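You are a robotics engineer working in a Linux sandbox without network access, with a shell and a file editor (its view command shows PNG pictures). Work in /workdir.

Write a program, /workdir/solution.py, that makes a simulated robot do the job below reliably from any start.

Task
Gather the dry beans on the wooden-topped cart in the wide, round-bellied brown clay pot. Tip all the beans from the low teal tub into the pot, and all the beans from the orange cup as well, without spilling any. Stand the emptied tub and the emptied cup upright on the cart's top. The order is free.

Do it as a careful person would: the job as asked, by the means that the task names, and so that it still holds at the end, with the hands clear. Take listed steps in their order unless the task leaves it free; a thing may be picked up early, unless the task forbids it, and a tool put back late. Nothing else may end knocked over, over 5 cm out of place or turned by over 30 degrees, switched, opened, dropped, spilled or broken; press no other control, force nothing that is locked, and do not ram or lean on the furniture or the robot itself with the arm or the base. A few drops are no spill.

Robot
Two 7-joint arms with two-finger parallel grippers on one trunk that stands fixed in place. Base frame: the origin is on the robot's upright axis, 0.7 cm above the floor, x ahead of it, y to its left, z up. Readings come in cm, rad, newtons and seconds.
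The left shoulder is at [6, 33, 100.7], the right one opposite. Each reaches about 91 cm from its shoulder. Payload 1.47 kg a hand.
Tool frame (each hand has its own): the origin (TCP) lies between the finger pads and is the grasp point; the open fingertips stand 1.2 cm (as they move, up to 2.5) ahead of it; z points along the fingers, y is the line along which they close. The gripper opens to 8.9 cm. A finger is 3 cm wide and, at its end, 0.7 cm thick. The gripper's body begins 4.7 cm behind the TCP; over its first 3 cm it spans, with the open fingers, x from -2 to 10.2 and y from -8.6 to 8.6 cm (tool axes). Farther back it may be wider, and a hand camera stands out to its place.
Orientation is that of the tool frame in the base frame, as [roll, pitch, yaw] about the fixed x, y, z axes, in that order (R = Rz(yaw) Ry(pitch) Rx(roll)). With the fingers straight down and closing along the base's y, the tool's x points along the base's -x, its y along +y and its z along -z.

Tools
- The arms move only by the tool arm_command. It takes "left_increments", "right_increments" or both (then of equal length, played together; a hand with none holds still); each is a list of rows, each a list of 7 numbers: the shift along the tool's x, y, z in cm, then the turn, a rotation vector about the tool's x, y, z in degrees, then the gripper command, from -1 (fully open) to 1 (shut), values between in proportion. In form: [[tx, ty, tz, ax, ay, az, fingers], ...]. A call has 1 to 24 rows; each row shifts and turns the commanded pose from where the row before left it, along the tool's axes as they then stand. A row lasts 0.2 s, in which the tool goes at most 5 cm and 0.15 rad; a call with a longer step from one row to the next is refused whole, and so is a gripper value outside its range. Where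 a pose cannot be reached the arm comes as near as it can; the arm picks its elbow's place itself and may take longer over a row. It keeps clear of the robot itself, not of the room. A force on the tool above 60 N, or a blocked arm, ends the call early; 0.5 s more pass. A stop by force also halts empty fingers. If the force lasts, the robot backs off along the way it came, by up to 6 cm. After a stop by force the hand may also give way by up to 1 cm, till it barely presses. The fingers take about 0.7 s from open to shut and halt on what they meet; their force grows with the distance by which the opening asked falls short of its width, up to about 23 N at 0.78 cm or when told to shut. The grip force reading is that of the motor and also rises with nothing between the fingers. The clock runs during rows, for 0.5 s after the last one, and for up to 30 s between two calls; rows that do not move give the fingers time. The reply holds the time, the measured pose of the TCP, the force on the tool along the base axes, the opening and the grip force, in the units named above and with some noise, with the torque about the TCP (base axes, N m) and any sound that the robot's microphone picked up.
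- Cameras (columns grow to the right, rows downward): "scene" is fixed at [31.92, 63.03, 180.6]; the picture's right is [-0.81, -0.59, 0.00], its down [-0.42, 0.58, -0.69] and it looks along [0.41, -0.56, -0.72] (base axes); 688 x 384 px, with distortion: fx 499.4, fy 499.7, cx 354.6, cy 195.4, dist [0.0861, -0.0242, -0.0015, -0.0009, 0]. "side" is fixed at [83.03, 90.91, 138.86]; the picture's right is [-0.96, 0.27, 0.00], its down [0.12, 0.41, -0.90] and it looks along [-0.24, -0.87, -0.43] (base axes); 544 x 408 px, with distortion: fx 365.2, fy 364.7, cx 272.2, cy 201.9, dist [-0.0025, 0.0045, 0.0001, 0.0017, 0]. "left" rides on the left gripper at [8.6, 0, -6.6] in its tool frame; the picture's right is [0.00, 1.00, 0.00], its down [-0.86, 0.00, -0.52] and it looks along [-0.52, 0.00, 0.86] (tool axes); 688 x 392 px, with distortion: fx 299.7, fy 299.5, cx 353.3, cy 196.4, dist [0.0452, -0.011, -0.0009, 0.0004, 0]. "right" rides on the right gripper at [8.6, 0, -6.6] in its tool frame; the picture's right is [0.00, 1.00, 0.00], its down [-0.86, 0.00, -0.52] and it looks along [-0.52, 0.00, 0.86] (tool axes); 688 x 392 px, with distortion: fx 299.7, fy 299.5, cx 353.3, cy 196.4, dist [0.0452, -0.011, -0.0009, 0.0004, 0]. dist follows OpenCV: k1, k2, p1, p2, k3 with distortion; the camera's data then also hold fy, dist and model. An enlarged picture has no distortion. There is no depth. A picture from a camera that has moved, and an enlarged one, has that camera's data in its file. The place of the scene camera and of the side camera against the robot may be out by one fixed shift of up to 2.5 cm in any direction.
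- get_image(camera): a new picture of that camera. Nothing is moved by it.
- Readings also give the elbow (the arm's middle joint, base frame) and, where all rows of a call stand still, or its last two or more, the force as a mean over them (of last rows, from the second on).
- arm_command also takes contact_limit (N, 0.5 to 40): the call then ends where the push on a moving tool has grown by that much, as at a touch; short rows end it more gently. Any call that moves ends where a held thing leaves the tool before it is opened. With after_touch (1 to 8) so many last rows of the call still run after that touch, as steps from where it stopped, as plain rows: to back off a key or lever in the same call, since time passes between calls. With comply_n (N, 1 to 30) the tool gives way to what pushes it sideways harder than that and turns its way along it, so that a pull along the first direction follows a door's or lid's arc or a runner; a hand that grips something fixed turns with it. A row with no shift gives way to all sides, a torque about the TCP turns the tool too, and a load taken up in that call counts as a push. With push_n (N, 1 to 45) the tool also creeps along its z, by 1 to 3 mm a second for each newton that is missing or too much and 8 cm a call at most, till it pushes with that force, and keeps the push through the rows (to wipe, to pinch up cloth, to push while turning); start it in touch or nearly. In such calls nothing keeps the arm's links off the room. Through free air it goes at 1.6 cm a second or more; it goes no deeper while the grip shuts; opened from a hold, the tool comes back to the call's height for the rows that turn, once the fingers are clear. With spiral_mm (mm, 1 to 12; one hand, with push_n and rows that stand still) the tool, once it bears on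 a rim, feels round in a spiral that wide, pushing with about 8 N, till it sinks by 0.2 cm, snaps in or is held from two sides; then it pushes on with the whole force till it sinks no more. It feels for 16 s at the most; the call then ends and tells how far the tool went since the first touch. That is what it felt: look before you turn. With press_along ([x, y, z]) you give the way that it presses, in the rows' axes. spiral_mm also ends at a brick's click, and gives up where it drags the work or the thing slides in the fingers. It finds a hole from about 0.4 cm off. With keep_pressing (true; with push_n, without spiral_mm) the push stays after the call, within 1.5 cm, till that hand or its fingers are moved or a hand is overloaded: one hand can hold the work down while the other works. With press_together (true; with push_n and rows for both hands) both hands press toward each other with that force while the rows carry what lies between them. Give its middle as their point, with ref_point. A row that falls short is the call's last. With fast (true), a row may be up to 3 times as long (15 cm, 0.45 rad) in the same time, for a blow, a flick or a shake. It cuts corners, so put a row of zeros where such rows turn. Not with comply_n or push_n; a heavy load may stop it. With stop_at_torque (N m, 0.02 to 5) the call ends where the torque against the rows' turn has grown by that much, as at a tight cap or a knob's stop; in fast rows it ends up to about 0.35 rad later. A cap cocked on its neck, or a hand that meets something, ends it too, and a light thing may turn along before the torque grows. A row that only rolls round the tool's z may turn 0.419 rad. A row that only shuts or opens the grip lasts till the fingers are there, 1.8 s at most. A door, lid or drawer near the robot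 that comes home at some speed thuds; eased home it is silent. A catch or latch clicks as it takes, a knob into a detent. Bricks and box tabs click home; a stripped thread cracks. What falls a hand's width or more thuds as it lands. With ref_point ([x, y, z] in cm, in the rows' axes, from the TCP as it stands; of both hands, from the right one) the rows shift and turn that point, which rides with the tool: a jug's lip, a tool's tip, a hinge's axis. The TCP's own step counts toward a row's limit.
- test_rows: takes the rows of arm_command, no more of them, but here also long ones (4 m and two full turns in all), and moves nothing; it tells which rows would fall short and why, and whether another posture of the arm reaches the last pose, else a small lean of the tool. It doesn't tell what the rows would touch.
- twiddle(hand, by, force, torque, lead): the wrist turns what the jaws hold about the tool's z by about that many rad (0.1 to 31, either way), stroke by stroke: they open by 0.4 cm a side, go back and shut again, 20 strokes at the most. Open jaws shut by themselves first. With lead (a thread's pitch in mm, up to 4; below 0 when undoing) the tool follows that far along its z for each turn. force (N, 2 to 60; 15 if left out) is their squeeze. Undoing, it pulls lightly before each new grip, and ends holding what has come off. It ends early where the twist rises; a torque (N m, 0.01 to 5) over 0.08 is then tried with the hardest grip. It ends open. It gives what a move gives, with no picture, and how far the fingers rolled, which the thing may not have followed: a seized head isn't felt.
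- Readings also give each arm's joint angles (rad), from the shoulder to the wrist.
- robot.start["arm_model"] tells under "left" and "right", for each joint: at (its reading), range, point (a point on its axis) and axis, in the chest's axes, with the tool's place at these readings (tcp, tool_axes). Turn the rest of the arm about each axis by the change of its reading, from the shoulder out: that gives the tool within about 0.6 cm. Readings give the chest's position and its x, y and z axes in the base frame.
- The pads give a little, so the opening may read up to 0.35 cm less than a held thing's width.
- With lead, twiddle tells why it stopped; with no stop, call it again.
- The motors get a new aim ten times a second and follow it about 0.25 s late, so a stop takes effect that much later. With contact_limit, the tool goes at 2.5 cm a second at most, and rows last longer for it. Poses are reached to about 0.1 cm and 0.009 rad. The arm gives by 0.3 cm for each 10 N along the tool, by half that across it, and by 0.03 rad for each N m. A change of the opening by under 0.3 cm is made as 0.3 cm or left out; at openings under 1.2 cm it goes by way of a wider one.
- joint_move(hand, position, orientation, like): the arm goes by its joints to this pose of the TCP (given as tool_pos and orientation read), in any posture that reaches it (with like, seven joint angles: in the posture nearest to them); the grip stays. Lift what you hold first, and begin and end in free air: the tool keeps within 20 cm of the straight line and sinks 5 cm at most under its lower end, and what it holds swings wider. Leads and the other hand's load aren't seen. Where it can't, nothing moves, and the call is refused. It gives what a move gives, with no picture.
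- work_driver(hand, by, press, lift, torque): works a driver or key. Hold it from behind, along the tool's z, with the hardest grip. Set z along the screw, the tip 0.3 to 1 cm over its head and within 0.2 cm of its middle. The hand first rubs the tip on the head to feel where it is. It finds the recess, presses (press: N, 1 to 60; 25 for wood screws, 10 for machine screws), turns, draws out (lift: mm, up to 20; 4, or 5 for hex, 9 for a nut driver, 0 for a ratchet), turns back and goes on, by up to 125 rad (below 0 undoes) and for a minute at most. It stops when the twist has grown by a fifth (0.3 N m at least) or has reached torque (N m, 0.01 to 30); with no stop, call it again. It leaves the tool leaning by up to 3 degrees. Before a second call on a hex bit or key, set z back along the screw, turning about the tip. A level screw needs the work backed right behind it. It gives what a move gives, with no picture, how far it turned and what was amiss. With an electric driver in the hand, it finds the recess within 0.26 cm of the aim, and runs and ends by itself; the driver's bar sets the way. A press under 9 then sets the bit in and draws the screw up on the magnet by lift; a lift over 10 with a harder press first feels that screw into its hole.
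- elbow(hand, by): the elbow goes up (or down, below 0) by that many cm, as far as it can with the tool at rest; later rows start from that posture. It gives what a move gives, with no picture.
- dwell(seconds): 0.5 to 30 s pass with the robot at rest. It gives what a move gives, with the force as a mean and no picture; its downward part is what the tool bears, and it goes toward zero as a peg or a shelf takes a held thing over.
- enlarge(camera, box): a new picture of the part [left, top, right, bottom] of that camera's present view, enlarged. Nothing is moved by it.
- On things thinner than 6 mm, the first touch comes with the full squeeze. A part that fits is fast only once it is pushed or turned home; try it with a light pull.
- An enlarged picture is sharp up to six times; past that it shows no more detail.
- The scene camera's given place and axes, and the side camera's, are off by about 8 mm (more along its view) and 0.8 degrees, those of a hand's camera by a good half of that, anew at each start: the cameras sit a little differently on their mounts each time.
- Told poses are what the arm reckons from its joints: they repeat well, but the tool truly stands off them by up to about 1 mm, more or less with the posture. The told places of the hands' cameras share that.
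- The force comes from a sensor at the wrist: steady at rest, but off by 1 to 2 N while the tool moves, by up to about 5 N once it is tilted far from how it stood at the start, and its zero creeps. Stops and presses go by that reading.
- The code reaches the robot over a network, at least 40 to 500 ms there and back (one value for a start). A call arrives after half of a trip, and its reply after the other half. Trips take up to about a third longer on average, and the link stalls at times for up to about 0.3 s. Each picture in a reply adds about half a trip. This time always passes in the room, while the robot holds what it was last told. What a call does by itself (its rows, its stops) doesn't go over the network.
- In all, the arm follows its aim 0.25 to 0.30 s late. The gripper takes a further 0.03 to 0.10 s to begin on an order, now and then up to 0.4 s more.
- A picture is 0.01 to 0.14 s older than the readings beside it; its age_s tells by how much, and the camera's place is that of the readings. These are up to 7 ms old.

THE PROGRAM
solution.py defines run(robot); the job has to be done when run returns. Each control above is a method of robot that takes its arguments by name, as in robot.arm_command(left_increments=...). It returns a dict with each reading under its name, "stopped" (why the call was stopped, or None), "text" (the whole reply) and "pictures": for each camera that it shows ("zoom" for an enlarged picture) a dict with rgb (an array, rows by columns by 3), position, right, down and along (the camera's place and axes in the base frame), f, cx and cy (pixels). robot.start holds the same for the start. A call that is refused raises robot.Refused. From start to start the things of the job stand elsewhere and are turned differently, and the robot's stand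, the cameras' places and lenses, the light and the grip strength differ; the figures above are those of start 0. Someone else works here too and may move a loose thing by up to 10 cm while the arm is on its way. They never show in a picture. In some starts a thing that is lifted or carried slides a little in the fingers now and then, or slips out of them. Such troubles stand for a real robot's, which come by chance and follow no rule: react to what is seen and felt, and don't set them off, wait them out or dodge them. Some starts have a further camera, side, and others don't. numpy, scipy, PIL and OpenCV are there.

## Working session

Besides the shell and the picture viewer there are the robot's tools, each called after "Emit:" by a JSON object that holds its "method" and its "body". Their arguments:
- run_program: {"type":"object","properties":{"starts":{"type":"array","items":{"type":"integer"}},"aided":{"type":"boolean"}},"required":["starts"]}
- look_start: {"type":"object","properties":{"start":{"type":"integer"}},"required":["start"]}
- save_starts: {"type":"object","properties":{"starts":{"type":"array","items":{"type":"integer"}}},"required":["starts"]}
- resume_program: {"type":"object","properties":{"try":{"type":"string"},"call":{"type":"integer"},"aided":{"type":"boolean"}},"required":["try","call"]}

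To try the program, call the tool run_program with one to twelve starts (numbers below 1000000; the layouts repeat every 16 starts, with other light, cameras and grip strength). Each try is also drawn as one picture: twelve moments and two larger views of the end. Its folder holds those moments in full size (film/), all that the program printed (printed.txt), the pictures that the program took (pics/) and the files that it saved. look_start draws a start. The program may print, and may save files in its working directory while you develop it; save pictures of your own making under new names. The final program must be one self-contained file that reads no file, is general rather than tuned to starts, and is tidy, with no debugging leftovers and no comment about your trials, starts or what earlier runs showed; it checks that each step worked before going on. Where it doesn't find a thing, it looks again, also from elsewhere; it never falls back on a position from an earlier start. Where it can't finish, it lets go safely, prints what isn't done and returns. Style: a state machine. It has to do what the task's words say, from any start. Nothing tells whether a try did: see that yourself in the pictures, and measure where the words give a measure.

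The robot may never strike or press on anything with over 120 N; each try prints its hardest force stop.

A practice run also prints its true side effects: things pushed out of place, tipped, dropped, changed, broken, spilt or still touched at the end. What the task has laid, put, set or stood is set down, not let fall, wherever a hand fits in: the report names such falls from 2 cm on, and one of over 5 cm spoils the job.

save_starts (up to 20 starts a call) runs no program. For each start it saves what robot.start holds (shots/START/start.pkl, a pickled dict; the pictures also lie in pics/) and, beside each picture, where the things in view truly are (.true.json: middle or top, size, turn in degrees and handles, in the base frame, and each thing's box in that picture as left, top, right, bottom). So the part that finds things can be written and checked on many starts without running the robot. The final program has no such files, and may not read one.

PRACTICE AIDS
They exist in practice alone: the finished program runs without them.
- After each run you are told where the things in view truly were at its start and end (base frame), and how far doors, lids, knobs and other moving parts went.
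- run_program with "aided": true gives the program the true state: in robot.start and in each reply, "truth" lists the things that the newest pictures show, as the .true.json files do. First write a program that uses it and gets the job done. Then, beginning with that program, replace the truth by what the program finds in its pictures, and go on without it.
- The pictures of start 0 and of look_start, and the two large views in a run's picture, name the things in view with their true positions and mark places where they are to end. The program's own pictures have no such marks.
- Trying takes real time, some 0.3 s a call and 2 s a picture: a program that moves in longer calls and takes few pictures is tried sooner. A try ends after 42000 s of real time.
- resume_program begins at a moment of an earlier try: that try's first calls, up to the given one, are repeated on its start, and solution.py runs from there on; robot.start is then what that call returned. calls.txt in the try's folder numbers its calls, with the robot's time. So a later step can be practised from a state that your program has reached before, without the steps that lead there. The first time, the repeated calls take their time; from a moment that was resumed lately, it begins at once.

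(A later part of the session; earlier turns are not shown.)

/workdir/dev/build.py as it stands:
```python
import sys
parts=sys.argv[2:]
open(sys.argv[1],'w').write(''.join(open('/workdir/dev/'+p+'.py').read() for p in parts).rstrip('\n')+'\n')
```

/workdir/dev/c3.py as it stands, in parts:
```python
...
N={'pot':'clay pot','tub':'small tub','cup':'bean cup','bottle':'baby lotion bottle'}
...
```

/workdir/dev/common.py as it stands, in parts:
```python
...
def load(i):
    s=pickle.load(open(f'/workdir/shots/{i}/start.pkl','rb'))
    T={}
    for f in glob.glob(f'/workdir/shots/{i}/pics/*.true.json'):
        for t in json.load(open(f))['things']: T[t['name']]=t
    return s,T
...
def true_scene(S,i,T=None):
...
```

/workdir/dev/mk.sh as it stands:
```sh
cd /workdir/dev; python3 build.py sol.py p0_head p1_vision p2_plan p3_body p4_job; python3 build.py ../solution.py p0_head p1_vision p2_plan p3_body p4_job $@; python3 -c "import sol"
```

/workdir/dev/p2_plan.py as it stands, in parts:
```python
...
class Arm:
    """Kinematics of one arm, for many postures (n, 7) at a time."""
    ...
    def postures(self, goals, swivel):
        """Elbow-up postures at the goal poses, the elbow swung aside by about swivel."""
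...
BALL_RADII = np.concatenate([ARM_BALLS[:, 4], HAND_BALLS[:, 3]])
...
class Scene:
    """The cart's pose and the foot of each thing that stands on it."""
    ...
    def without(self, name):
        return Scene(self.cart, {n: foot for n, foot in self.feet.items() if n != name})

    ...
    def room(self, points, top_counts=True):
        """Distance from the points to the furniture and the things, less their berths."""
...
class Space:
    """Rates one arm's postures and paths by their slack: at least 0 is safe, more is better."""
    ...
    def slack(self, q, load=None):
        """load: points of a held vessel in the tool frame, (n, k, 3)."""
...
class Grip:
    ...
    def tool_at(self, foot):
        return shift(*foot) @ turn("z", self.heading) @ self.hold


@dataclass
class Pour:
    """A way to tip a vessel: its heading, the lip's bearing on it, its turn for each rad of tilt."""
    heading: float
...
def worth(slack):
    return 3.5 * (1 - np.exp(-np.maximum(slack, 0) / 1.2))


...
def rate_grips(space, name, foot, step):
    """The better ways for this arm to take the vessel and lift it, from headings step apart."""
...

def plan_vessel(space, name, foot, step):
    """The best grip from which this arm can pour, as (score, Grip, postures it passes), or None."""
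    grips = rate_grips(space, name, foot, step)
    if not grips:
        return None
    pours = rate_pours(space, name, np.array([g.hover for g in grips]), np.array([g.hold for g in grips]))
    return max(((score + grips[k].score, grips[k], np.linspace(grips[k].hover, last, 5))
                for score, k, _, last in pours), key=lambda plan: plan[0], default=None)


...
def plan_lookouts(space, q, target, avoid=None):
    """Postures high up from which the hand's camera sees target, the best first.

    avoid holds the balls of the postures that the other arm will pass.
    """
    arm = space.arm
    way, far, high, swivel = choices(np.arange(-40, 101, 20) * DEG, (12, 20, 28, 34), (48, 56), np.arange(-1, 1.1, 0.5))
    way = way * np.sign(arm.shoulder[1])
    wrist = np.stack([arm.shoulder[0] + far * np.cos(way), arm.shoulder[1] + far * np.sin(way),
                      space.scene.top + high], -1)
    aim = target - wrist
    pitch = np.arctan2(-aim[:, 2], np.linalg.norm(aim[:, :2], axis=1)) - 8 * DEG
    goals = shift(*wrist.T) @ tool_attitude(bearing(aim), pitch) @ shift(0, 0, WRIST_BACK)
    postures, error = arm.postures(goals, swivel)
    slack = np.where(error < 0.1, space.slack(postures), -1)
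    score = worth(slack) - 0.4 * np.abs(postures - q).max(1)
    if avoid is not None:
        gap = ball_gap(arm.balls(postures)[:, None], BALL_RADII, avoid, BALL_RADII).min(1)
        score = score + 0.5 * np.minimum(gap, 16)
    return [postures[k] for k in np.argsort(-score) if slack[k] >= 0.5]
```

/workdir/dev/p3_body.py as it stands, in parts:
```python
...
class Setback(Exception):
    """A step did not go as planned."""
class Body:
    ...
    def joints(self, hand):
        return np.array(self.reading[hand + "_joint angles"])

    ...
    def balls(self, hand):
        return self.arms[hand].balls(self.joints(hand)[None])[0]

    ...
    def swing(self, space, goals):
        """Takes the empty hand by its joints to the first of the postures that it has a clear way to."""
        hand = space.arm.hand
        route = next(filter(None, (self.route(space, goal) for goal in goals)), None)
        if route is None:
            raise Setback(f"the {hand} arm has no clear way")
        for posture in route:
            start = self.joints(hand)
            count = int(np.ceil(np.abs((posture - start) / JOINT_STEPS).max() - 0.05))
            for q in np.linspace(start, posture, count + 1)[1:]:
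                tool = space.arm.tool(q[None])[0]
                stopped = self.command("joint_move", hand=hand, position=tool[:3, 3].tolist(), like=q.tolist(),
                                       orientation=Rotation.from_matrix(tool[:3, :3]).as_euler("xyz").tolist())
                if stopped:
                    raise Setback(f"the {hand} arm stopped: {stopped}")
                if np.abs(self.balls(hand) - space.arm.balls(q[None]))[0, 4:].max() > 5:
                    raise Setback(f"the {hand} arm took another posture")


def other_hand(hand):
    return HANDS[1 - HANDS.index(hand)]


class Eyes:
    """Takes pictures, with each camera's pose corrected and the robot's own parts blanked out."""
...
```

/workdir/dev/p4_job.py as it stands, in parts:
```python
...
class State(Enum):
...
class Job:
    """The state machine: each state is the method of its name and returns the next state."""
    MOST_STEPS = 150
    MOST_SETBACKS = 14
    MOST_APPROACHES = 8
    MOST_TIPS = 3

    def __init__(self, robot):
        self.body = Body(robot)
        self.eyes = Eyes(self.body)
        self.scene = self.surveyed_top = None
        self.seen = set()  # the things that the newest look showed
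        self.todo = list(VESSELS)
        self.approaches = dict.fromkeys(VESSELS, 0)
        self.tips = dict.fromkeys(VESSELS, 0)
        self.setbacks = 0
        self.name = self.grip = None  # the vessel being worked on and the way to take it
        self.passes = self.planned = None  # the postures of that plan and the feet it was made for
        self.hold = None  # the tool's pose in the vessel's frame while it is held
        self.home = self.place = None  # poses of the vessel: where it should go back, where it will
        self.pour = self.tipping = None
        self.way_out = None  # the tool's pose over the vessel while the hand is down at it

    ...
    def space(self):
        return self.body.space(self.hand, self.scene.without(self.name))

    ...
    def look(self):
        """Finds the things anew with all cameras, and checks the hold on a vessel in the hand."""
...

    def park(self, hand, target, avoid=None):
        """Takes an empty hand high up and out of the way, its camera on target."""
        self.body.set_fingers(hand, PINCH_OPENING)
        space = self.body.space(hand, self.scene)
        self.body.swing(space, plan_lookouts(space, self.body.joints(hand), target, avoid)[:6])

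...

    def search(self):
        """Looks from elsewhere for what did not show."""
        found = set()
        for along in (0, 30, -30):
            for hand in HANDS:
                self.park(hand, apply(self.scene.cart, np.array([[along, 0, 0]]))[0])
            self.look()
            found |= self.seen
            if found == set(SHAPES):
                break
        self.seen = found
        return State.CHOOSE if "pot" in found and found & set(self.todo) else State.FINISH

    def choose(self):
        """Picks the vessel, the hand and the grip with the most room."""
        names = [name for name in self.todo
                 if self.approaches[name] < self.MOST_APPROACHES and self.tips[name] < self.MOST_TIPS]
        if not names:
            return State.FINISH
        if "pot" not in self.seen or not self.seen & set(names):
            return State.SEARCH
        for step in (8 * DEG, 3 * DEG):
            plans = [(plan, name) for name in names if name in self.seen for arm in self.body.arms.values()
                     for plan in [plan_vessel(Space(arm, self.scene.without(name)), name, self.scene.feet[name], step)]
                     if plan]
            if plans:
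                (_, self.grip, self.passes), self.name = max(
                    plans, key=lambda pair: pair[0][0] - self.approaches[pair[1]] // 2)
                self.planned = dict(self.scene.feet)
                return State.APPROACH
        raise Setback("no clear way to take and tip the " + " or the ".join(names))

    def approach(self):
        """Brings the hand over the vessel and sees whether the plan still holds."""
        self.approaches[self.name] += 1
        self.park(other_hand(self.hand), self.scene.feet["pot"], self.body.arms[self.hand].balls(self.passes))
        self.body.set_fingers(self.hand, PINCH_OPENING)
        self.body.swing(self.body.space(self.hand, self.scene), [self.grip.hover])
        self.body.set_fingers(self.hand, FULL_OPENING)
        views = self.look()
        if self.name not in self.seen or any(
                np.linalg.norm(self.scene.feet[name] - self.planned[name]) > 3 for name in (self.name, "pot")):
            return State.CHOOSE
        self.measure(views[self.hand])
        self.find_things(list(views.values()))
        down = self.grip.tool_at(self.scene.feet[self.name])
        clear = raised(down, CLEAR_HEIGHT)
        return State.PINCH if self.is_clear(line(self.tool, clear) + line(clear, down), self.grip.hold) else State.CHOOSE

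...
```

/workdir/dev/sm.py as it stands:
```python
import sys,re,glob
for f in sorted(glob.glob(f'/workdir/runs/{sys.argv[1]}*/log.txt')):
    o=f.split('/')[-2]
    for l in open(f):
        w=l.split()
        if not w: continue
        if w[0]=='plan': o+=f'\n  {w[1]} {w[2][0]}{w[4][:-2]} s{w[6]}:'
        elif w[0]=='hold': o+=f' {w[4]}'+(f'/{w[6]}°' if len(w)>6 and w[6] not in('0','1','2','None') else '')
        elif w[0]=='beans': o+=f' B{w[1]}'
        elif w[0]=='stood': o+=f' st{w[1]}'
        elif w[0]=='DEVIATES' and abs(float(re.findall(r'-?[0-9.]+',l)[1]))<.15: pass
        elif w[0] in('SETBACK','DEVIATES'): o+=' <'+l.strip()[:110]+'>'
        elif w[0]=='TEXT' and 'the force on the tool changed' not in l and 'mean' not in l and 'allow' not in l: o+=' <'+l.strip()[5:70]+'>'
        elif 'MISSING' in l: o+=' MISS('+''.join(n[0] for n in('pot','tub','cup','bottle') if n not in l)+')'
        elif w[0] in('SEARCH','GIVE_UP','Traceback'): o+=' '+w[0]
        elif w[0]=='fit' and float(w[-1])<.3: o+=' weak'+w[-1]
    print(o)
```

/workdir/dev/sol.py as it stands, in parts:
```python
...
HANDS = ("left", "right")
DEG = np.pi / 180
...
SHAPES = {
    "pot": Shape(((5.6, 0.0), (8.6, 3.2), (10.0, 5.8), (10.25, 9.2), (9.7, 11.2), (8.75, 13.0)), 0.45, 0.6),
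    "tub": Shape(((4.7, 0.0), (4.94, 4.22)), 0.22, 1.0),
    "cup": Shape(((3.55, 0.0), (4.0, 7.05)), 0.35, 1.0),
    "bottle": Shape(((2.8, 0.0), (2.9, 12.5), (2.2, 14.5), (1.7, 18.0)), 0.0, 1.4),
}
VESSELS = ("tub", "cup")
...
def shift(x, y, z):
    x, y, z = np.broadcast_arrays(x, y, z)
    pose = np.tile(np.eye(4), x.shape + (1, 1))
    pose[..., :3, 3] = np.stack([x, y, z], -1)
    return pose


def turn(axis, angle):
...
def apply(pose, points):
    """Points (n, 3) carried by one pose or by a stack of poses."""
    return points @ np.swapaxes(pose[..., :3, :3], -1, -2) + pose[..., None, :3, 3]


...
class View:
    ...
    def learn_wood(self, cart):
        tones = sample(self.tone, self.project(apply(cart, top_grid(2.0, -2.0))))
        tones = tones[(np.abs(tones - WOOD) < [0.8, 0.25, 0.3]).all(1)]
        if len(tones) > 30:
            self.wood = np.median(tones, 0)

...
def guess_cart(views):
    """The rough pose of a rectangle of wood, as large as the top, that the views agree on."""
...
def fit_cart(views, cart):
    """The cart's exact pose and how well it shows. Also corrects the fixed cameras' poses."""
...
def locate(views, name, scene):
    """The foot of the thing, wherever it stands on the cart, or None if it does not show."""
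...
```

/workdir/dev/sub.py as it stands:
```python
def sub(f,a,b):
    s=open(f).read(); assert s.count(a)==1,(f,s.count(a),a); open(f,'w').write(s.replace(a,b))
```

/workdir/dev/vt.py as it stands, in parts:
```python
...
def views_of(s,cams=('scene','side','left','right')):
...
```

```bash
cd /workdir/dev; cat > e1.py <<'E'
from sub import sub
sub('p2_plan.py','''    score = worth(slack) - 0.4 * np.abs(postures - q).max(1)
''','''    leans_back = np.maximum(-0.3 - postures[:, 1], 0)  # there, joint_move may choose a posture of its own
    score = worth(slack) - 0.4 * np.abs(postures - q).max(1) - 5 * leans_back
''')
E
python3 e1.py; rm e1.py; sh mk.sh x_log; python3 t11.py $(seq 0 15) | sed 's/ex 25 drop [^l]*//'
```

```text
 0
   tub r45 q2 0.54 look [-1.74 -0.3  -0.13  1.71] elbow [  7.  30. 130.] gap 43
   cup l45 q2 0.51 look [ 0.08 -0.39 -0.    1.98] elbow [ -0. -34. 130.] gap 27
 1
   tub r45 q2 0.20 look [ 0.06 -0.41 -0.01  1.96] elbow [ -1.  32. 130.] gap 19
   cup l54 q2 -0.16 look [-1.35 -0.32 -0.14  1.73] elbow [  3. -29. 130.] gap 25
 2
   tub r45 q2 0.75 look [-1.73 -0.29 -0.13  1.69] elbow [  7.  30. 130.] gap 26
   cup r45 q2 -0.21 look [-0.24 -0.41 -0.04  1.9 ] elbow [ -0.  31. 130.] gap 16
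 3
   tub r37 q2 0.40 look [-1.72 -0.31 -0.14  1.71] elbow [  7.  29. 130.] gap 20
   cup l54 q2 -0.02 look [-0.22 -0.41 -0.06  1.91] elbow [ -1. -33. 130.] gap 17
 4
   tub r54 q2 0.53 look [-1.36 -0.32 -0.14  1.75] elbow [  5.  29. 130.] gap 37
   cup r54 q2 0.26 look [-1.36 -0.32 -0.14  1.75] elbow [  5.  29. 130.] gap 35
 5
   tub r45 q2 0.26 look [-0.21 -0.41 -0.06  1.92] elbow [ -1.  31. 130.] gap 22
   cup l30 q2 0.57 ex 15 drop [2.7 3.7 5.6 9.7] look [-0.25 -0.41 -0.02  1.95] elbow [ -1. -32. 130.] gap 19
 6
   tub r54 q2 -0.03 look [-1.34 -0.33 -0.15  1.73] elbow [  5.  29. 130.] gap 28
   cup r45 q2 -0.46 look [-1.34 -0.33 -0.15  1.73] elbow [  5.  29. 130.] gap 23
 7
   tub r45 q2 0.77 look [-1.31 -0.35 -0.16  1.79] elbow [  5.  28. 130.] gap 35
   cup r45 q2 0.67 look [-1.31 -0.35 -0.16  1.79] elbow [  5.  28. 130.] gap 31
 8
   tub r37 q2 0.68 look [-1.32 -0.33 -0.15  1.72] elbow [  5.  29. 130.] gap 24
   cup l45 q2 0.69 look [ 0.08 -0.39 -0.01  1.91] elbow [ -0. -35. 130.] gap 28
 9
   tub r45 q2 0.44 look [-0.21 -0.42 -0.06  1.94] elbow [ -1.  31. 130.] gap 22
   cup r45 q2 -0.33 look [-0.21 -0.42 -0.06  1.94] elbow [ -1.  31. 130.] gap 18
10
   tub r37 q2 0.89 look [ 0.37 -0.36  0.    1.94] elbow [  1.  34. 130.] gap 19
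   cup l45 q2 0.73 look [-0.5  -0.42  0.41  1.88] elbow [  0. -28. 130.] gap 29
11
   tub r45 q2 0.61 look [-1.34 -0.33 -0.15  1.76] elbow [  5.  29. 130.] gap 36
   cup r45 q2 0.23 look [-1.34 -0.33 -0.15  1.76] elbow [  5.  29. 130.] gap 32
12
   tub l45 q2 0.62 look [-0.12 -0.61 -0.09  2.06] elbow [ -7. -33. 128.] gap 3
   cup l45 q2 -0.06 look [-0.48 -0.44  0.4   1.91] elbow [ -0. -28. 130.] gap 14
13
   tub r54 q2 0.21 look [-1.05 -0.3  -0.14  1.73] elbow [  5.  30. 130.] gap 26
   cup r37 q2 -0.08 look [-1.05 -0.3  -0.14  1.73] elbow [  5.  30. 130.] gap 43
14
   tub r54 q2 0.34 look [-1.35 -0.34 -0.14  1.77] elbow [  5.  29. 130.] gap 21
   cup r63 q2 -0.59 look [-1.35 -0.34 -0.14  1.77] elbow [  5.  29. 130.] gap 20
15
   tub r45 q2 0.45 look [ 0.63 -0.38  0.    2.22] elbow [  1.  36. 130.] gap 22
   cup l45 q2 0.60 look [-0.25 -0.41 -0.04  1.91] elbow [ -1. -32. 130.] gap 20
```

```bash
cd /workdir/dev; cat > e1.py <<'E'
from sub import sub
sub('p3_body.py','''                if np.abs(self.balls(hand) - space.arm.balls(q[None]))[0, 4:].max() > 5:
                    raise Setback(f"the {hand} arm took another posture")
''','''                strayed = np.abs(self.balls(hand) - space.arm.balls(q[None]))[0, 4:].max() > 5
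                if strayed and space.slack(self.joints(hand)[None])[0] < 2:
                    raise Setback(f"the {hand} arm took another posture, with little room")
''')
sub('p2_plan.py','''def plan_vessel(space, name, foot, step):
    """The best grip from which this arm can pour, as (score, Grip, postures it passes), or None."""
    grips = rate_grips(space, name, foot, step)
''','''def plan_vessel(space, name, foot, step, shunned=()):
    """The best grip, unlike the shunned, from which this arm can pour: (score, Grip, postures it passes) or None."""
    grips = [grip for grip in rate_grips(space, name, foot, step) if not any(map(grip.is_like, shunned))]
''')
sub('p2_plan.py','''        return shift(*foot) @ turn("z", self.heading) @ self.hold

''','''        return shift(*foot) @ turn("z", self.heading) @ self.hold

    def is_like(self, other):
        return self.hand == other.hand and np.abs(self.hover - other.hover).max() < 0.3

''')
s=open('p4_job.py').read()
a=s.index('    def search(self):'); b=s.index('        self.park(other_hand(self.hand)')
s=s[:a]+'''    def search(self):
        """Looks again, from elsewhere, till everything has shown."""
        self.searches += 1
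        found = set()
        for along in (0, 30, -30):
            for hand in HANDS:
                self.park(hand, apply(self.scene.cart, np.array([[along, 0, 0]]))[0])
            self.look()
            found |= self.seen
            if found == set(SHAPES):
                break
        self.seen = found
        return State.CHOOSE

    def choose(self):
        """Picks the vessel, the hand and the grip with the most room."""
        names = [name for name in self.todo
                 if len(self.tried[name]) < self.MOST_APPROACHES and self.tips[name] < self.MOST_TIPS]
        for thorough in (False, True):
            plans = [(*plan, name) for name in names if {name, "pot"} <= self.seen
                     for plan in self.plans(name, thorough)]
            if plans:
                _, self.grip, self.passes, self.name = max(plans, key=lambda plan: plan[0])
                self.planned = dict(self.scene.feet)
                return State.APPROACH
        return State.SEARCH if names and self.searches < self.MOST_SEARCHES else State.FINISH

    def approach(self):
        """Brings the hand over the vessel and sees whether the plan still holds."""
        self.tried[self.name].append(self.grip)
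'''+s[b:]
open('p4_job.py','w').write(s)
sub('p4_job.py','''        self.approaches = dict.fromkeys(VESSELS, 0)
''','''        self.tried = {name: [] for name in VESSELS}  # the grips that were set out for
''')
sub('p4_job.py','''        self.setbacks = 0
''','''        self.setbacks = self.searches = 0
''')
sub('p4_job.py','''    MOST_TIPS = 3
''','''    MOST_SEARCHES = 3
    MOST_TIPS = 3
''')
sub('p4_job.py','''    def park(self, hand''','''    def plans(self, name, thorough):
        """Each arm's best plan for the vessel; unless thorough, without grips that keep failing."""
        step, shunned = (3 * DEG, []) if thorough else (8 * DEG, self.tried[name][2:])
        spaces = [Space(arm, self.scene.without(name)) for arm in self.body.arms.values()]
        return filter(None, (plan_vessel(space, name, self.scene.feet[name], step, shunned) for space in spaces))

    def park(self, hand''')
E
python3 e1.py; rm e1.py; sh mk.sh x_log
cat > c6.py <<'E'
from c3 import *
def one(i):
    cv2.setNumThreads(1)
    s,T=load(i); V=views_of(s,sys.argv[1].split(',')); A={h:Arm(s,h) for h in HANDS}
    V=[v.without(*[b for h in HANDS if h!=v.camera for b in A[h].balls(np.array(s[h+'_joint angles'])[None])[0][:,None]+BALL_RADII[:,None,None]*Eyes.BALL]) for v in V]
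    c0=guess_cart(V)
    for v in V: v.learn_wood(c0)
    c,q=fit_cart(V,c0); sc=Scene(c); tc=true_scene(sol,i,T); out=[i,q]
    out+=list((np.linalg.inv(tc.cart)@c)[:3,3]) if tc is not None else [np.nan]*3
    for n in SHAPES:
        f=locate(V,n,sc)
        if f is None: out.append(99); continue
        sc.feet[n]=f
        out.append(np.linalg.norm(f-np.r_[T[N[n]]['centre'][:2],T[N[n]]['foot_top_z'][0]]) if N[n] in T else np.nan)
    return out
if __name__=='__main__':
    R=np.array(Pool(2).map(one,range(76))); print(np.nanmedian(R,0),np.nanmin(R,0)); print(R[(np.abs(R[:,2:])>1.5).any(1)|(R[:,1]<.5)])
E
python3 c6.py scene,left,right; python3 c6.py scene,side,left,right
```

```text
[37.5   0.76 -0.11  0.05 -0.11  0.44  0.57  0.52 99.  ] [ 0.    0.49 -0.77 -0.98 -1.04  0.03  0.19  0.15  0.47]
[[ 9.    0.69 -0.11  0.52 -0.29  0.42  0.8   0.6  99.  ]
 [13.    0.82 -0.13  0.19 -0.13  0.25  0.53  0.75 99.  ]
 [19.    0.49 -0.09  0.51 -1.04  1.14  1.24  1.3    nan]
 [23.    0.82 -0.39 -0.72  0.5   0.9   0.59  2.08   nan]
 [29.    0.89 -0.01  0.22 -0.1   0.38  0.37  0.96 99.  ]
 [32.    0.77   nan   nan   nan  0.5   0.9   1.63   nan]
 [39.    0.76 -0.18 -0.98  0.6   1.22  0.88  1.12 99.  ]
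 [41.    0.78  0.22  0.31 -0.14  0.22  0.93  0.61 99.  ]
 [45.    0.67 -0.27  0.4  -0.14  0.39  0.3   0.49 99.  ]
 [48.    0.72   nan   nan   nan  0.66  0.42  1.37 99.  ]
 [61.    0.87  0.06  0.02  0.05  0.48  0.64  0.61 99.  ]
 [66.    0.78 -0.2  -0.04 -0.21  0.37  0.43  0.24 99.  ]
 [75.    0.79   nan   nan   nan  0.36  0.19  0.51 99.  ]]
[37.5   0.74 -0.11  0.04 -0.09  0.45  0.54  0.56  0.71] [ 0.    0.52 -0.73 -1.03 -1.01  0.05  0.23  0.15  0.62]
[[32.    0.76   nan   nan   nan  0.47  0.98  1.88   nan]]
```

```bash
cd /workdir/dev; cat > x_noside.py <<'E'

_Eyes=Eyes
class Eyes(_Eyes):
    def __init__(s,b): super().__init__(b); s.cameras=[c for c in s.cameras if c!='side']
E
sed -i "s/and 'allow' not in l/and 'allow' not in l and 'times;' not in l/" sm.py; sh mk.sh x_noside x_log
```

```text
(no output)
```

Emit:
{"method": "run_program", "body": {"starts": [39,41,42,75,44,45,46,47,48,56], "aided": true}}

```text
start 39: the program ran to its end; ended at 204 s after 136 calls; force stops 0; side effects: none; picture: runs/019_start39/film.png
truly, at the start (base frame, cm): bean cup middle [68.2, 19.1, 89.2], turned 10.0 degrees; clay pot middle [79.9, -13.9, 92.2], turned -97.0 degrees; white cart top top [83.0, -3.2, 85.7], turned -91.0 degrees; small tub middle [88.9, -32.5, 87.8], turned -179.0 degrees
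truly, at the end (base frame, cm): bean cup middle [68.2, 19.1, 89.2], turned 9.0 degrees; clay pot middle [79.9, -13.9, 92.2], turned -97.0 degrees; white cart top top [83.0, -3.2, 85.7], turned -91.0 degrees; small tub middle [69.2, -28.9, 87.8], turned -169.0 degrees
truly, parts that move: white cart drawer slides from 0 (shut) to 265 (open) mm: 0 at the start, 0 to 0 on the way, 0 at the end; white cart side top drawer slides from 0 (shut) to 265 (open) mm: 0 at the start, 0 to 0 on the way, 0 at the end; white cart side third drawer slides from 0 (shut) to 265 (open) mm: 25 at the start, 25 to 25 on the way, 25 at the end
Done: the beans are in the pot, tub and cup stand empty.

start 41: the program ran to its end; ended at 234 s after 124 calls; force stops 0; side effects: none; picture: runs/019_start41/film.png
truly, at the start (base frame, cm): bean cup middle [55.8, -21.6, 88.3], turned 149.0 degrees; clay pot middle [75.0, -13.0, 91.3], turned 161.0 degrees; white cart top top [73.2, -26.3, 84.8], turned -50.0 degrees; small tub middle [80.1, -38.1, 86.9], turned 103.0 degrees
truly, at the end (base frame, cm): bean cup middle [55.7, -21.5, 88.3], turned 149.0 degrees; clay pot middle [75.0, -13.0, 91.3], turned 161.0 degrees; white cart top top [73.2, -26.3, 84.8], turned -50.0 degrees; small tub middle [80.1, -38.0, 86.9], turned 103.0 degrees
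truly, parts that move: white cart side top drawer slides from 0 (shut) to 265 (open) mm: 0 at the start, 0 to 0 on the way, 0 at the end; white cart drawer slides from 0 (shut) to 265 (open) mm: 0 at the start, 0 to 0 on the way, 0 at the end
Done: the beans are in the pot, tub and cup stand empty.

start 42: the program ran to its end; ended at 219 s after 127 calls; force stops 0; side effects: none; picture: runs/019_start42/film.png
truly, at the start (base frame, cm): bean cup middle [88.2, 21.8, 90.1], turned 94.0 degrees; clay pot middle [75.5, 0.7, 93.1], turned -87.0 degrees; white cart top top [78.3, -3.3, 86.6], turned -96.0 degrees; small tub middle [76.2, -34.2, 88.7], turned 5.0 degrees
truly, at the end (base frame, cm): bean cup middle [88.4, 21.7, 90.1], turned 92.0 degrees; clay pot middle [75.5, 0.7, 93.1], turned -87.0 degrees; white cart top top [78.3, -3.3, 86.6], turned -96.0 degrees; small tub middle [76.4, -34.1, 88.7], turned 4.0 degrees; baby lotion bottle middle [60.7, -32.1, 95.6], turned -126.0 degrees
truly, parts that move: white cart drawer slides from 0 (shut) to 265 (open) mm: 0 at the start, 0 to 0 on the way, 0 at the end; white cart side top drawer slides from 0 (shut) to 265 (open) mm: 0 at the start, 0 to 0 on the way, 0 at the end; white cart side third drawer slides from 0 (shut) to 265 (open) mm: 0 at the start, 0 to 0 on the way, 0 at the end
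Done: the beans are in the pot, tub and cup stand empty.

start 75: the program ran to its end; ended at 334 s after 216 calls; force stops 0; side effects: none; picture: runs/019_start75/film.png
truly, at the start (base frame, cm): bean cup middle [62.3, 6.7, 88.6], turned -104.0 degrees; clay pot middle [71.5, -17.6, 91.6], turned 142.0 degrees; small tub middle [92.0, -27.5, 87.2], turned 118.0 degrees
truly, at the end (base frame, cm): bean cup middle [62.6, 6.4, 88.6], turned -105.0 degrees; clay pot middle [71.5, -17.6, 91.6], turned 142.0 degrees; small tub middle [90.3, -27.1, 87.2], turned 123.0 degrees
truly, parts that move: white cart drawer slides from 0 (shut) to 265 (open) mm: 0 at the start, 0 to 0 on the way, 0 at the end; white cart side top drawer slides from 0 (shut) to 265 (open) mm: 0 at the start, 0 to 0 on the way, 0 at the end; white cart side third drawer slides from 0 (shut) to 265 (open) mm: 0 at the start, 0 to 0 on the way, 0 at the end
SET_DOWN: the tub did not come to stand on the top
SET_DOWN: the tub did not come to stand on the top
SET_DOWN: the tub did not come to stand on the top
SET_DOWN: the tub did not come to stand on the top
SET_DOWN: the tub did not come to stand on the top
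SET_DOWN: the tub did not come to stand on the top
SET_DOWN: the tub did not come to stand on the top
SET_DOWN: the tub did not come to stand on the top
SET_DOWN: the tub did not come to stand on the top
SET_DOWN: the tub did not come to stand on the top
SET_DOWN: the tub did not come to stand on the top
SET_DOWN: the tub did not come to stand on the top
SET_DOWN: the tub did not come to stand on the top
Done: the beans are in the pot, tub and cup stand empty.

start 44: the program ran to its end; ended at 201 s after 115 calls; force stops 0; side effects: none; picture: runs/019_start44/film.png
truly, at the start (base frame, cm): bean cup middle [56.0, 7.2, 89.0], turned 169.0 degrees; clay pot middle [75.1, 14.2, 91.9], turned -16.0 degrees; white cart top top [72.0, -3.6, 85.4], turned -94.0 degrees; small tub middle [65.1, -31.2, 87.6], turned 173.0 degrees
truly, at the end (base frame, cm): bean cup middle [69.0, -1.8, 89.0], turned 170.0 degrees; clay pot middle [75.1, 14.2, 91.9], turned -16.0 degrees; white cart top top [72.0, -3.6, 85.4], turned -94.0 degrees; small tub middle [63.2, -29.1, 87.6], turned 177.0 degrees; baby lotion bottle middle [59.5, -46.0, 94.4], turned -124.0 degrees
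truly, parts that move: white cart drawer slides from 0 (shut) to 265 (open) mm: 0 at the start, 0 to 0 on the way, 0 at the end; white cart side top drawer slides from 0 (shut) to 265 (open) mm: 0 at the start, 0 to 0 on the way, 0 at the end; white cart side third drawer slides from 0 (shut) to 265 (open) mm: 0 at the start, 0 to 0 on the way, 0 at the end
Done: the beans are in the pot, tub and cup stand empty.

start 45: the program ran to its end; ended at 184 s after 126 calls; force stops 0; side effects: none; picture: runs/019_start45/film.png
truly, at the start (base frame, cm): bean cup middle [61.6, -50.6, 88.3], turned 92.0 degrees; clay pot middle [36.2, -56.5, 91.3], turned -108.0 degrees; white cart top top [46.4, -63.6, 84.8], turned -84.0 degrees; small tub middle [44.4, -81.1, 86.9], turned -57.0 degrees
truly, at the end (base frame, cm): bean cup middle [51.9, -45.0, 88.3], turned 102.0 degrees; clay pot middle [36.2, -56.5, 91.3], turned -108.0 degrees; white cart top top [46.4, -63.6, 84.8], turned -84.0 degrees; small tub middle [44.3, -81.2, 86.9], turned -57.0 degrees
truly, parts that move: white cart side top drawer slides from 0 (shut) to 265 (open) mm: 0 at the start, 0 to 0 on the way, 0 at the end; white cart drawer slides from 0 (shut) to 265 (open) mm: 0 at the start, 0 to 0 on the way, 0 at the end; white cart side third drawer slides from 0 (shut) to 265 (open) mm: 0 at the start, 0 to 0 on the way, 0 at the end
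Done: the beans are in the pot, tub and cup stand empty.

start 46: the program ran to its end; ended at 194 s after 124 calls; force stops 0; side effects: none; picture: runs/019_start46/film.png
truly, at the start (base frame, cm): bean cup middle [35.0, -6.8, 88.2], turned 105.0 degrees; clay pot middle [58.0, -2.5, 91.2], turned -126.0 degrees; white cart top top [71.0, -22.5, 84.7], turned -46.0 degrees; small tub middle [68.5, -28.4, 86.8], turned -2.0 degrees
truly, at the end (base frame, cm): bean cup middle [37.0, -6.8, 88.2], turned 102.0 degrees; clay pot middle [58.0, -2.5, 91.2], turned -126.0 degrees; white cart top top [71.0, -22.5, 84.7], turned -46.0 degrees; small tub middle [70.0, -16.7, 86.8], turned 0.0 degrees
truly, parts that move: white cart drawer slides from 0 (shut) to 265 (open) mm: 0 at the start, 0 to 0 on the way, 0 at the end; white cart side top drawer slides from 0 (shut) to 265 (open) mm: 0 at the start, 0 to 0 on the way, 0 at the end; white cart side third drawer slides from 0 (shut) to 265 (open) mm: 0 at the start, 0 to 0 on the way, 0 at the end
Done: the beans are in the pot, tub and cup stand empty.

start 47: the program ran to its end; ended at 172 s after 118 calls; force stops 0; side effects: none; picture: runs/019_start47/film.png
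truly, at the start (base frame, cm): bean cup middle [80.8, 32.5, 88.9], turned -120.0 degrees; clay pot middle [69.5, -6.2, 91.9], turned 133.0 degrees; small tub middle [80.4, -37.5, 87.5], turned -86.0 degrees
truly, at the end (base frame, cm): bean cup middle [80.8, 30.5, 88.9], turned -119.0 degrees; clay pot middle [69.5, -6.2, 91.9], turned 133.0 degrees; white cart top top [71.6, -9.4, 85.4], turned -90.0 degrees; small tub middle [61.0, -21.9, 87.5], turned -45.0 degrees; baby lotion bottle middle [62.3, -49.0, 94.4], turned -120.0 degrees
truly, parts that move: white cart side top drawer slides from 0 (shut) to 265 (open) mm: 29.1 at the start, 29.1 to 29.1 on the way, 29.1 at the end; white cart side third drawer slides from 0 (shut) to 265 (open) mm: 0 at the start, 0 to 0 on the way, 0 at the end; white cart drawer slides from 0 (shut) to 265 (open) mm: 0 at the start, 0 to 0 on the way, 0 at the end
Done: the beans are in the pot, tub and cup stand empty.

start 48: the program ran to its end; ended at 212 s after 127 calls; force stops 0; side effects: none; picture: runs/019_start48/film.png
truly, at the start (base frame, cm): bean cup middle [82.2, 18.9, 88.5], turned -10.0 degrees; clay pot middle [74.9, -3.7, 91.5], turned -167.0 degrees; small tub middle [84.5, -30.7, 87.1], turned -176.0 degrees
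truly, at the end (base frame, cm): bean cup middle [82.3, 19.0, 88.5], turned -8.0 degrees; clay pot middle [74.9, -3.7, 91.5], turned -167.0 degrees; small tub middle [84.5, -30.7, 87.1], turned 163.0 degrees; baby lotion bottle middle [66.3, -44.9, 94.0], turned -115.0 degrees
truly, parts that move: white cart side top drawer slides from 0 (shut) to 265 (open) mm: 0 at the start, 0 to 0 on the way, 0 at the end; white cart side third drawer slides from 0 (shut) to 265 (open) mm: 28.4 at the start, 28.4 to 28.4 on the way, 28.4 at the end; white cart drawer slides from 0 (shut) to 265 (open) mm: 0 at the start, 0 to 0 on the way, 0 at the end
Done: the beans are in the pot, tub and cup stand empty.

start 56: the program ran to its end; ended at 180 s after 120 calls; force stops 0; side effects: none; picture: runs/019_start56/film.png
truly, at the start (base frame, cm): bean cup middle [87.8, 27.5, 90.1], turned -13.0 degrees; clay pot middle [68.6, 3.2, 93.1], turned -73.0 degrees; white cart top top [76.7, -13.6, 86.6], turned -84.0 degrees; small tub middle [92.1, -35.0, 88.7], turned 116.0 degrees
truly, at the end (base frame, cm): bean cup middle [85.6, 27.4, 90.1], turned -11.0 degrees; clay pot middle [68.6, 3.2, 93.1], turned -73.0 degrees; white cart top top [76.7, -13.6, 86.6], turned -84.0 degrees; small tub middle [90.1, -33.0, 88.7], turned 118.0 degrees; baby lotion bottle middle [69.7, -37.8, 95.6], turned -114.0 degrees
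truly, parts that move: white cart drawer slides from 0 (shut) to 265 (open) mm: 0 at the start, 0 to 0 on the way, 0 at the end; white cart side top drawer slides from 0 (shut) to 265 (open) mm: 0 at the start, 0 to 0 on the way, 0 at the end; white cart side third drawer slides from 0 (shut) to 265 (open) mm: 0 at the start, 0 to 0 on the way, 0 at the end
Done: the beans are in the pot, tub and cup stand empty.
```

```bash
cd /workdir/dev; python3 sm.py 019 | cut -c1-330; grep -n -A60 -m1 '^TIP tub' ../runs/019_start75/log.txt | cut -c1-200; grep -n -B8 -A3 -m1 'stood' ../runs/019_start75/log.txt | cut -c1-200
```

```text
019_start39 MISS(b) SEARCH
  cup r45 s2.4: 1.0 0.97 0.99 0.97 0.95 st-0.01 B0.14
  tub r45 s-1.0:
  tub r45 s0.6: 0.97 0.73/7° 0.71/8° 0.72/7° 0.75/7° st0.19 B0.07 <DEVIATES [-1.72 -0.3  -0.14  1.71  1.15  2.56 -1.81] [ 0.09 -0.01 -0.07  0.   -0.01 -0.02  0.01] None>
019_start41 MISS(b) SEARCH
  tub r45 s1.8: 1.02 1.06 1.01 1.01 1.01 st0.07 B0.09
  cup r45 s2.3: 1.0 0.96 0.99 0.96 0.79 st-0.56 B0.11
019_start42
  cup l45 s2.0: MISS(b) MISS(b) 1.03 weak0.26 1.0 MISS(cb) 1.01 1.0 weak0.28 0.99/4° st0.37 B0.18
  tub r37 s0.9: <DEVIATES [-1.73 -0.29 -0.14  1.68  1.12  2.58 -1.82] [ 0.09 -0.01 -0.07  0.01 -0.01 -0.03  0.02] None> 0.99 1.03 1.01 1.06 1.04 st0.07 B0.07 <DEVIATES [-1.74 -0.28 -0.14  1.67  1.15  2.6  -1.81] [ 0.11 -0.01 -0.08  0.   -0.02 -0.03  0.01] None>
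019_start44
  cup l45 s2.3: 0.95 0.93 0.87/3° 0.77/5° 0.78/5° st-0.12 B0.12
  tub l45 s1.3: 1.0 1.01 0.97 0.93/4° 0.94/4° st0.11 B0.06
019_start45 MISS(b) SEARCH
  tub r54 s2.6: <DEVIATES [-1.05 -0.3  -0.14  1.73  1.16  2.63 -1.83] [ 0.11 -0.01 -0.08  0.01 -0.02 -0.03  0.02] None> 1.01 1.02 1.01 1.02 0.99 st0.0 B0.07
  cup r37 s1.5: 0.95 1.04 1.04 0.76 0.77 st-0.53 B0.1
019_start46
  tub r54 s2.5: 1.0 0.77/16° 0.77/18° 0.15/13° 0.04/13° st-0.4 B0.08
  cup l54 s3.1: <DEVIATES [-1.51 -0.18 -0.03  1.65  0.84  2.35 -1.86] [ 0.08 -0.01 -0.07  0.01 -0.01 -0.01  0.  ] None> <DEVIATES [-1.77 -0.28 -0.1   1.68  0.92  2.65 -2.06] [ 0.1  -0.01 -0.07  0.01 -0.01 -0.02  0.02] None> 0.94 0.93 0.93 0.93 0.95 st0.01 B0.08
019_start47
  tub r45 s1.9: 1.02 0.98 1.0 0.72/11° 0.64/11° st0.0 B0.07
  cup l45 s2.3: 0.99 0.9 0.97 0.99 1.0 st0.1 B0.09
019_start48 MISS(b) SEARCH
  tub r45 s1.9: 1.03 1.03 1.02 1.03 1.02 st0.01 B0.06
  cup l45 s2.3: 1.04 1.05 1.03 1.04 1.02 st0.1 B0.14
019_start56
  cup l45 s2.3: 1.01 weak0.27 0.91 1.07 1.08 0.83 st-0.45 B0.12
  tub r30 s-1.5: 0.95 0.92 0.96 0.98 0.83 st-0.28 B0.1
019_start75 MISS(b) SEARCH
  cup r45 s2.4: MISS(b) MISS(b) 1.07 weak0.26 0.9 MISS(cb) 1.0 0.93/6° weak0.22 0.93/11° st0.54 B0.15
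  tub r45 s1.6: 1.02 1.02/3° 1.02 1.02 1.02 <SETBACK the tub did not come to stand on the top> 1.02 <SETBACK the tub did not come to stand on the top> 1.02 <SETBACK the tub did not come to stand on the top> 1.02 <SETBACK the tub did not come to stand on the top> 1.02 <SETBACK the tub did not come to stand on the top> 1.02 <SETBA
68:TIP tub 126
69-GO_BACK tub 144
70-  fit tub d [-0.07  0.44 -2.46] err [-0.09 -0.01 -0.08] shown 0.5
71-  hold w 0.26 firm 1.02 tilt 1
72-  look pot[ 0.08 -0.12 -0.04] cup[ 0.46 -0.29 -0.01] bottle[ 0.42  0.17 -0.04] 
73-GO_BACK tub 147
74-  fit tub d [ 0.05  0.41 -2.4 ] err [-0.04  0.02 -0.05] shown 0.49
75-  hold w 0.26 firm 1.02 tilt 1
76-  look pot[ 0.29 -0.15 -0.04] cup[ 0.49 -0.22 -0.01] bottle[ 0.24  0.19 -0.04] 
77-SET_DOWN tub 147
78-  stop stopped in row 3 (right hand): the force on the tool changed by as much as was asked; the 
79-  SETBACK the tub did not come to stand on the top
80-RECOVER tub 155
81-GO_BACK tub 159
82-  fit tub d [ 0.06  0.44 -2.4 ] err [ 0.02  0.07 -0.07] shown 0.49
83-  hold w 0.26 firm 1.02 tilt 1
84-  look pot[ 0.17 -0.04 -0.04] cup[ 0.51 -0.25 -0.01] bottle[ 0.22  0.13 -0.04] 
85-SET_DOWN tub 159
86-  stop stopped in row 3 (right hand): the force on the tool changed by as much as was asked; the 
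87-  SETBACK the tub did not come to stand on the top
88-RECOVER tub 167
89-GO_BACK tub 171
90-  fit tub d [-0.    0.36 -2.35] err [-0.04  0.03 -0.05] shown 0.5
91-  hold w 0.26 firm 1.02 tilt 1
92-  look pot[ 0.23 -0.09 -0.04] cup[ 0.51 -0.22 -0.01] bottle[ 0.23  0.15 -0.04] 
93-SET_DOWN tub 171
94-  stop stopped in row 3 (right hand): the force on the tool changed by as much as was asked; the 
95-  SETBACK the tub did not come to stand on the top
96-RECOVER tub 179
97-GO_BACK tub 183
98-  fit tub d [ 0.03  0.43 -2.41] err [-0.01  0.   -0.09] shown 0.49
99-  hold w 0.26 firm 1.02 tilt 1
100-  look pot[ 0.24 -0.13 -0.04] cup[ 0.49 -0.24 -0.01] bottle[ 0.27  0.28 -0.04] 
101-SET_DOWN tub 183
102-  stop stopped in row 3 (right hand): the force on the tool changed by as much as was asked; the 
103-  SETBACK the tub did not come to stand on the top
104-RECOVER tub 191
105-GO_BACK tub 195
106-  fit tub d [ 0.    0.35 -2.4 ] err [-0.07 -0.01 -0.02] shown 0.49
107-  hold w 0.26 firm 1.02 tilt 1
108-  look pot[ 0.19 -0.08 -0.04] cup[ 0.55 -0.3  -0.01] bottle[ 0.24  0.17 -0.04] 
109-SET_DOWN tub 195
110-  stop stopped in row 3 (right hand): the force on the tool changed by as much as was asked; the 
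111-  SETBACK the tub did not come to stand on the top
112-RECOVER tub 203
113-GO_BACK tub 207
114-  fit tub d [-0.02  0.34 -2.34] err [-0.07 -0.05 -0.06] shown 0.49
115-  hold w 0.26 firm 1.02 tilt 1
116-  look pot[ 0.21 -0.08 -0.04] cup[ 0.49 -0.23 -0.01] bottle[ 0.28  0.24 -0.04] 
117-SET_DOWN tub 207
118-  stop stopped in row 3 (right hand): the force on the tool changed by as much as was asked; the 
119-  SETBACK the tub did not come to stand on the top
120-RECOVER tub 215
121-GO_BACK tub 219
122-  fit tub d [ 0.02  0.37 -2.4 ] err [-0.06  0.03 -0.02] shown 0.49
123-  hold w 0.26 firm 1.02 tilt 1
124-  look pot[ 0.23 -0.1  -0.04] cup[ 0.52 -0.27 -0.01] bottle[ 0.25  0.19 -0.04] 
125-SET_DOWN tub 219
126-  stop stopped in row 3 (right hand): the force on the tool changed by as much as was asked; the 
127-  SETBACK the tub did not come to stand on the top
128-RECOVER tub 227
33-  hold w 1.19 firm 0.93 tilt 6
34-  look pot[ 0.11  0.03 -0.19] tub[ 0.03 -0.08 -0.18] bottle[ 0.5   0.2  -0.19] 
35-GO_BACK cup 80
36-  fit cup d [-0.03 -0.03  0.2 ] err [-0.57 -0.3   0.07] shown 0.22
37-  hold w 0.99 firm 0.93 tilt 11
38-  look pot[ 0.05  0.07 -0.19] tub[ 0.31 -0.01 -0.18] bottle[-0.19  0.15 -0.19] 
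39-SET_DOWN cup 80
40-  stop stopped in row 9 (right hand): the force on the tool changed by as much as was asked; the 
41:  stood 0.54 from home [0. 0.]
42-RELEASE cup 89
43-  look pot[ 0.04  0.08 -0.19] tub[ 0.34 -0.2  -0.18] cup[-0.07 -0.07 -0.16] bottle[-0.34  0.18 -0.19] 
44-  fit cup d [-0.09  0.01  0.01] err [-0.16 -0.06 -0.15] shown 0.98
```

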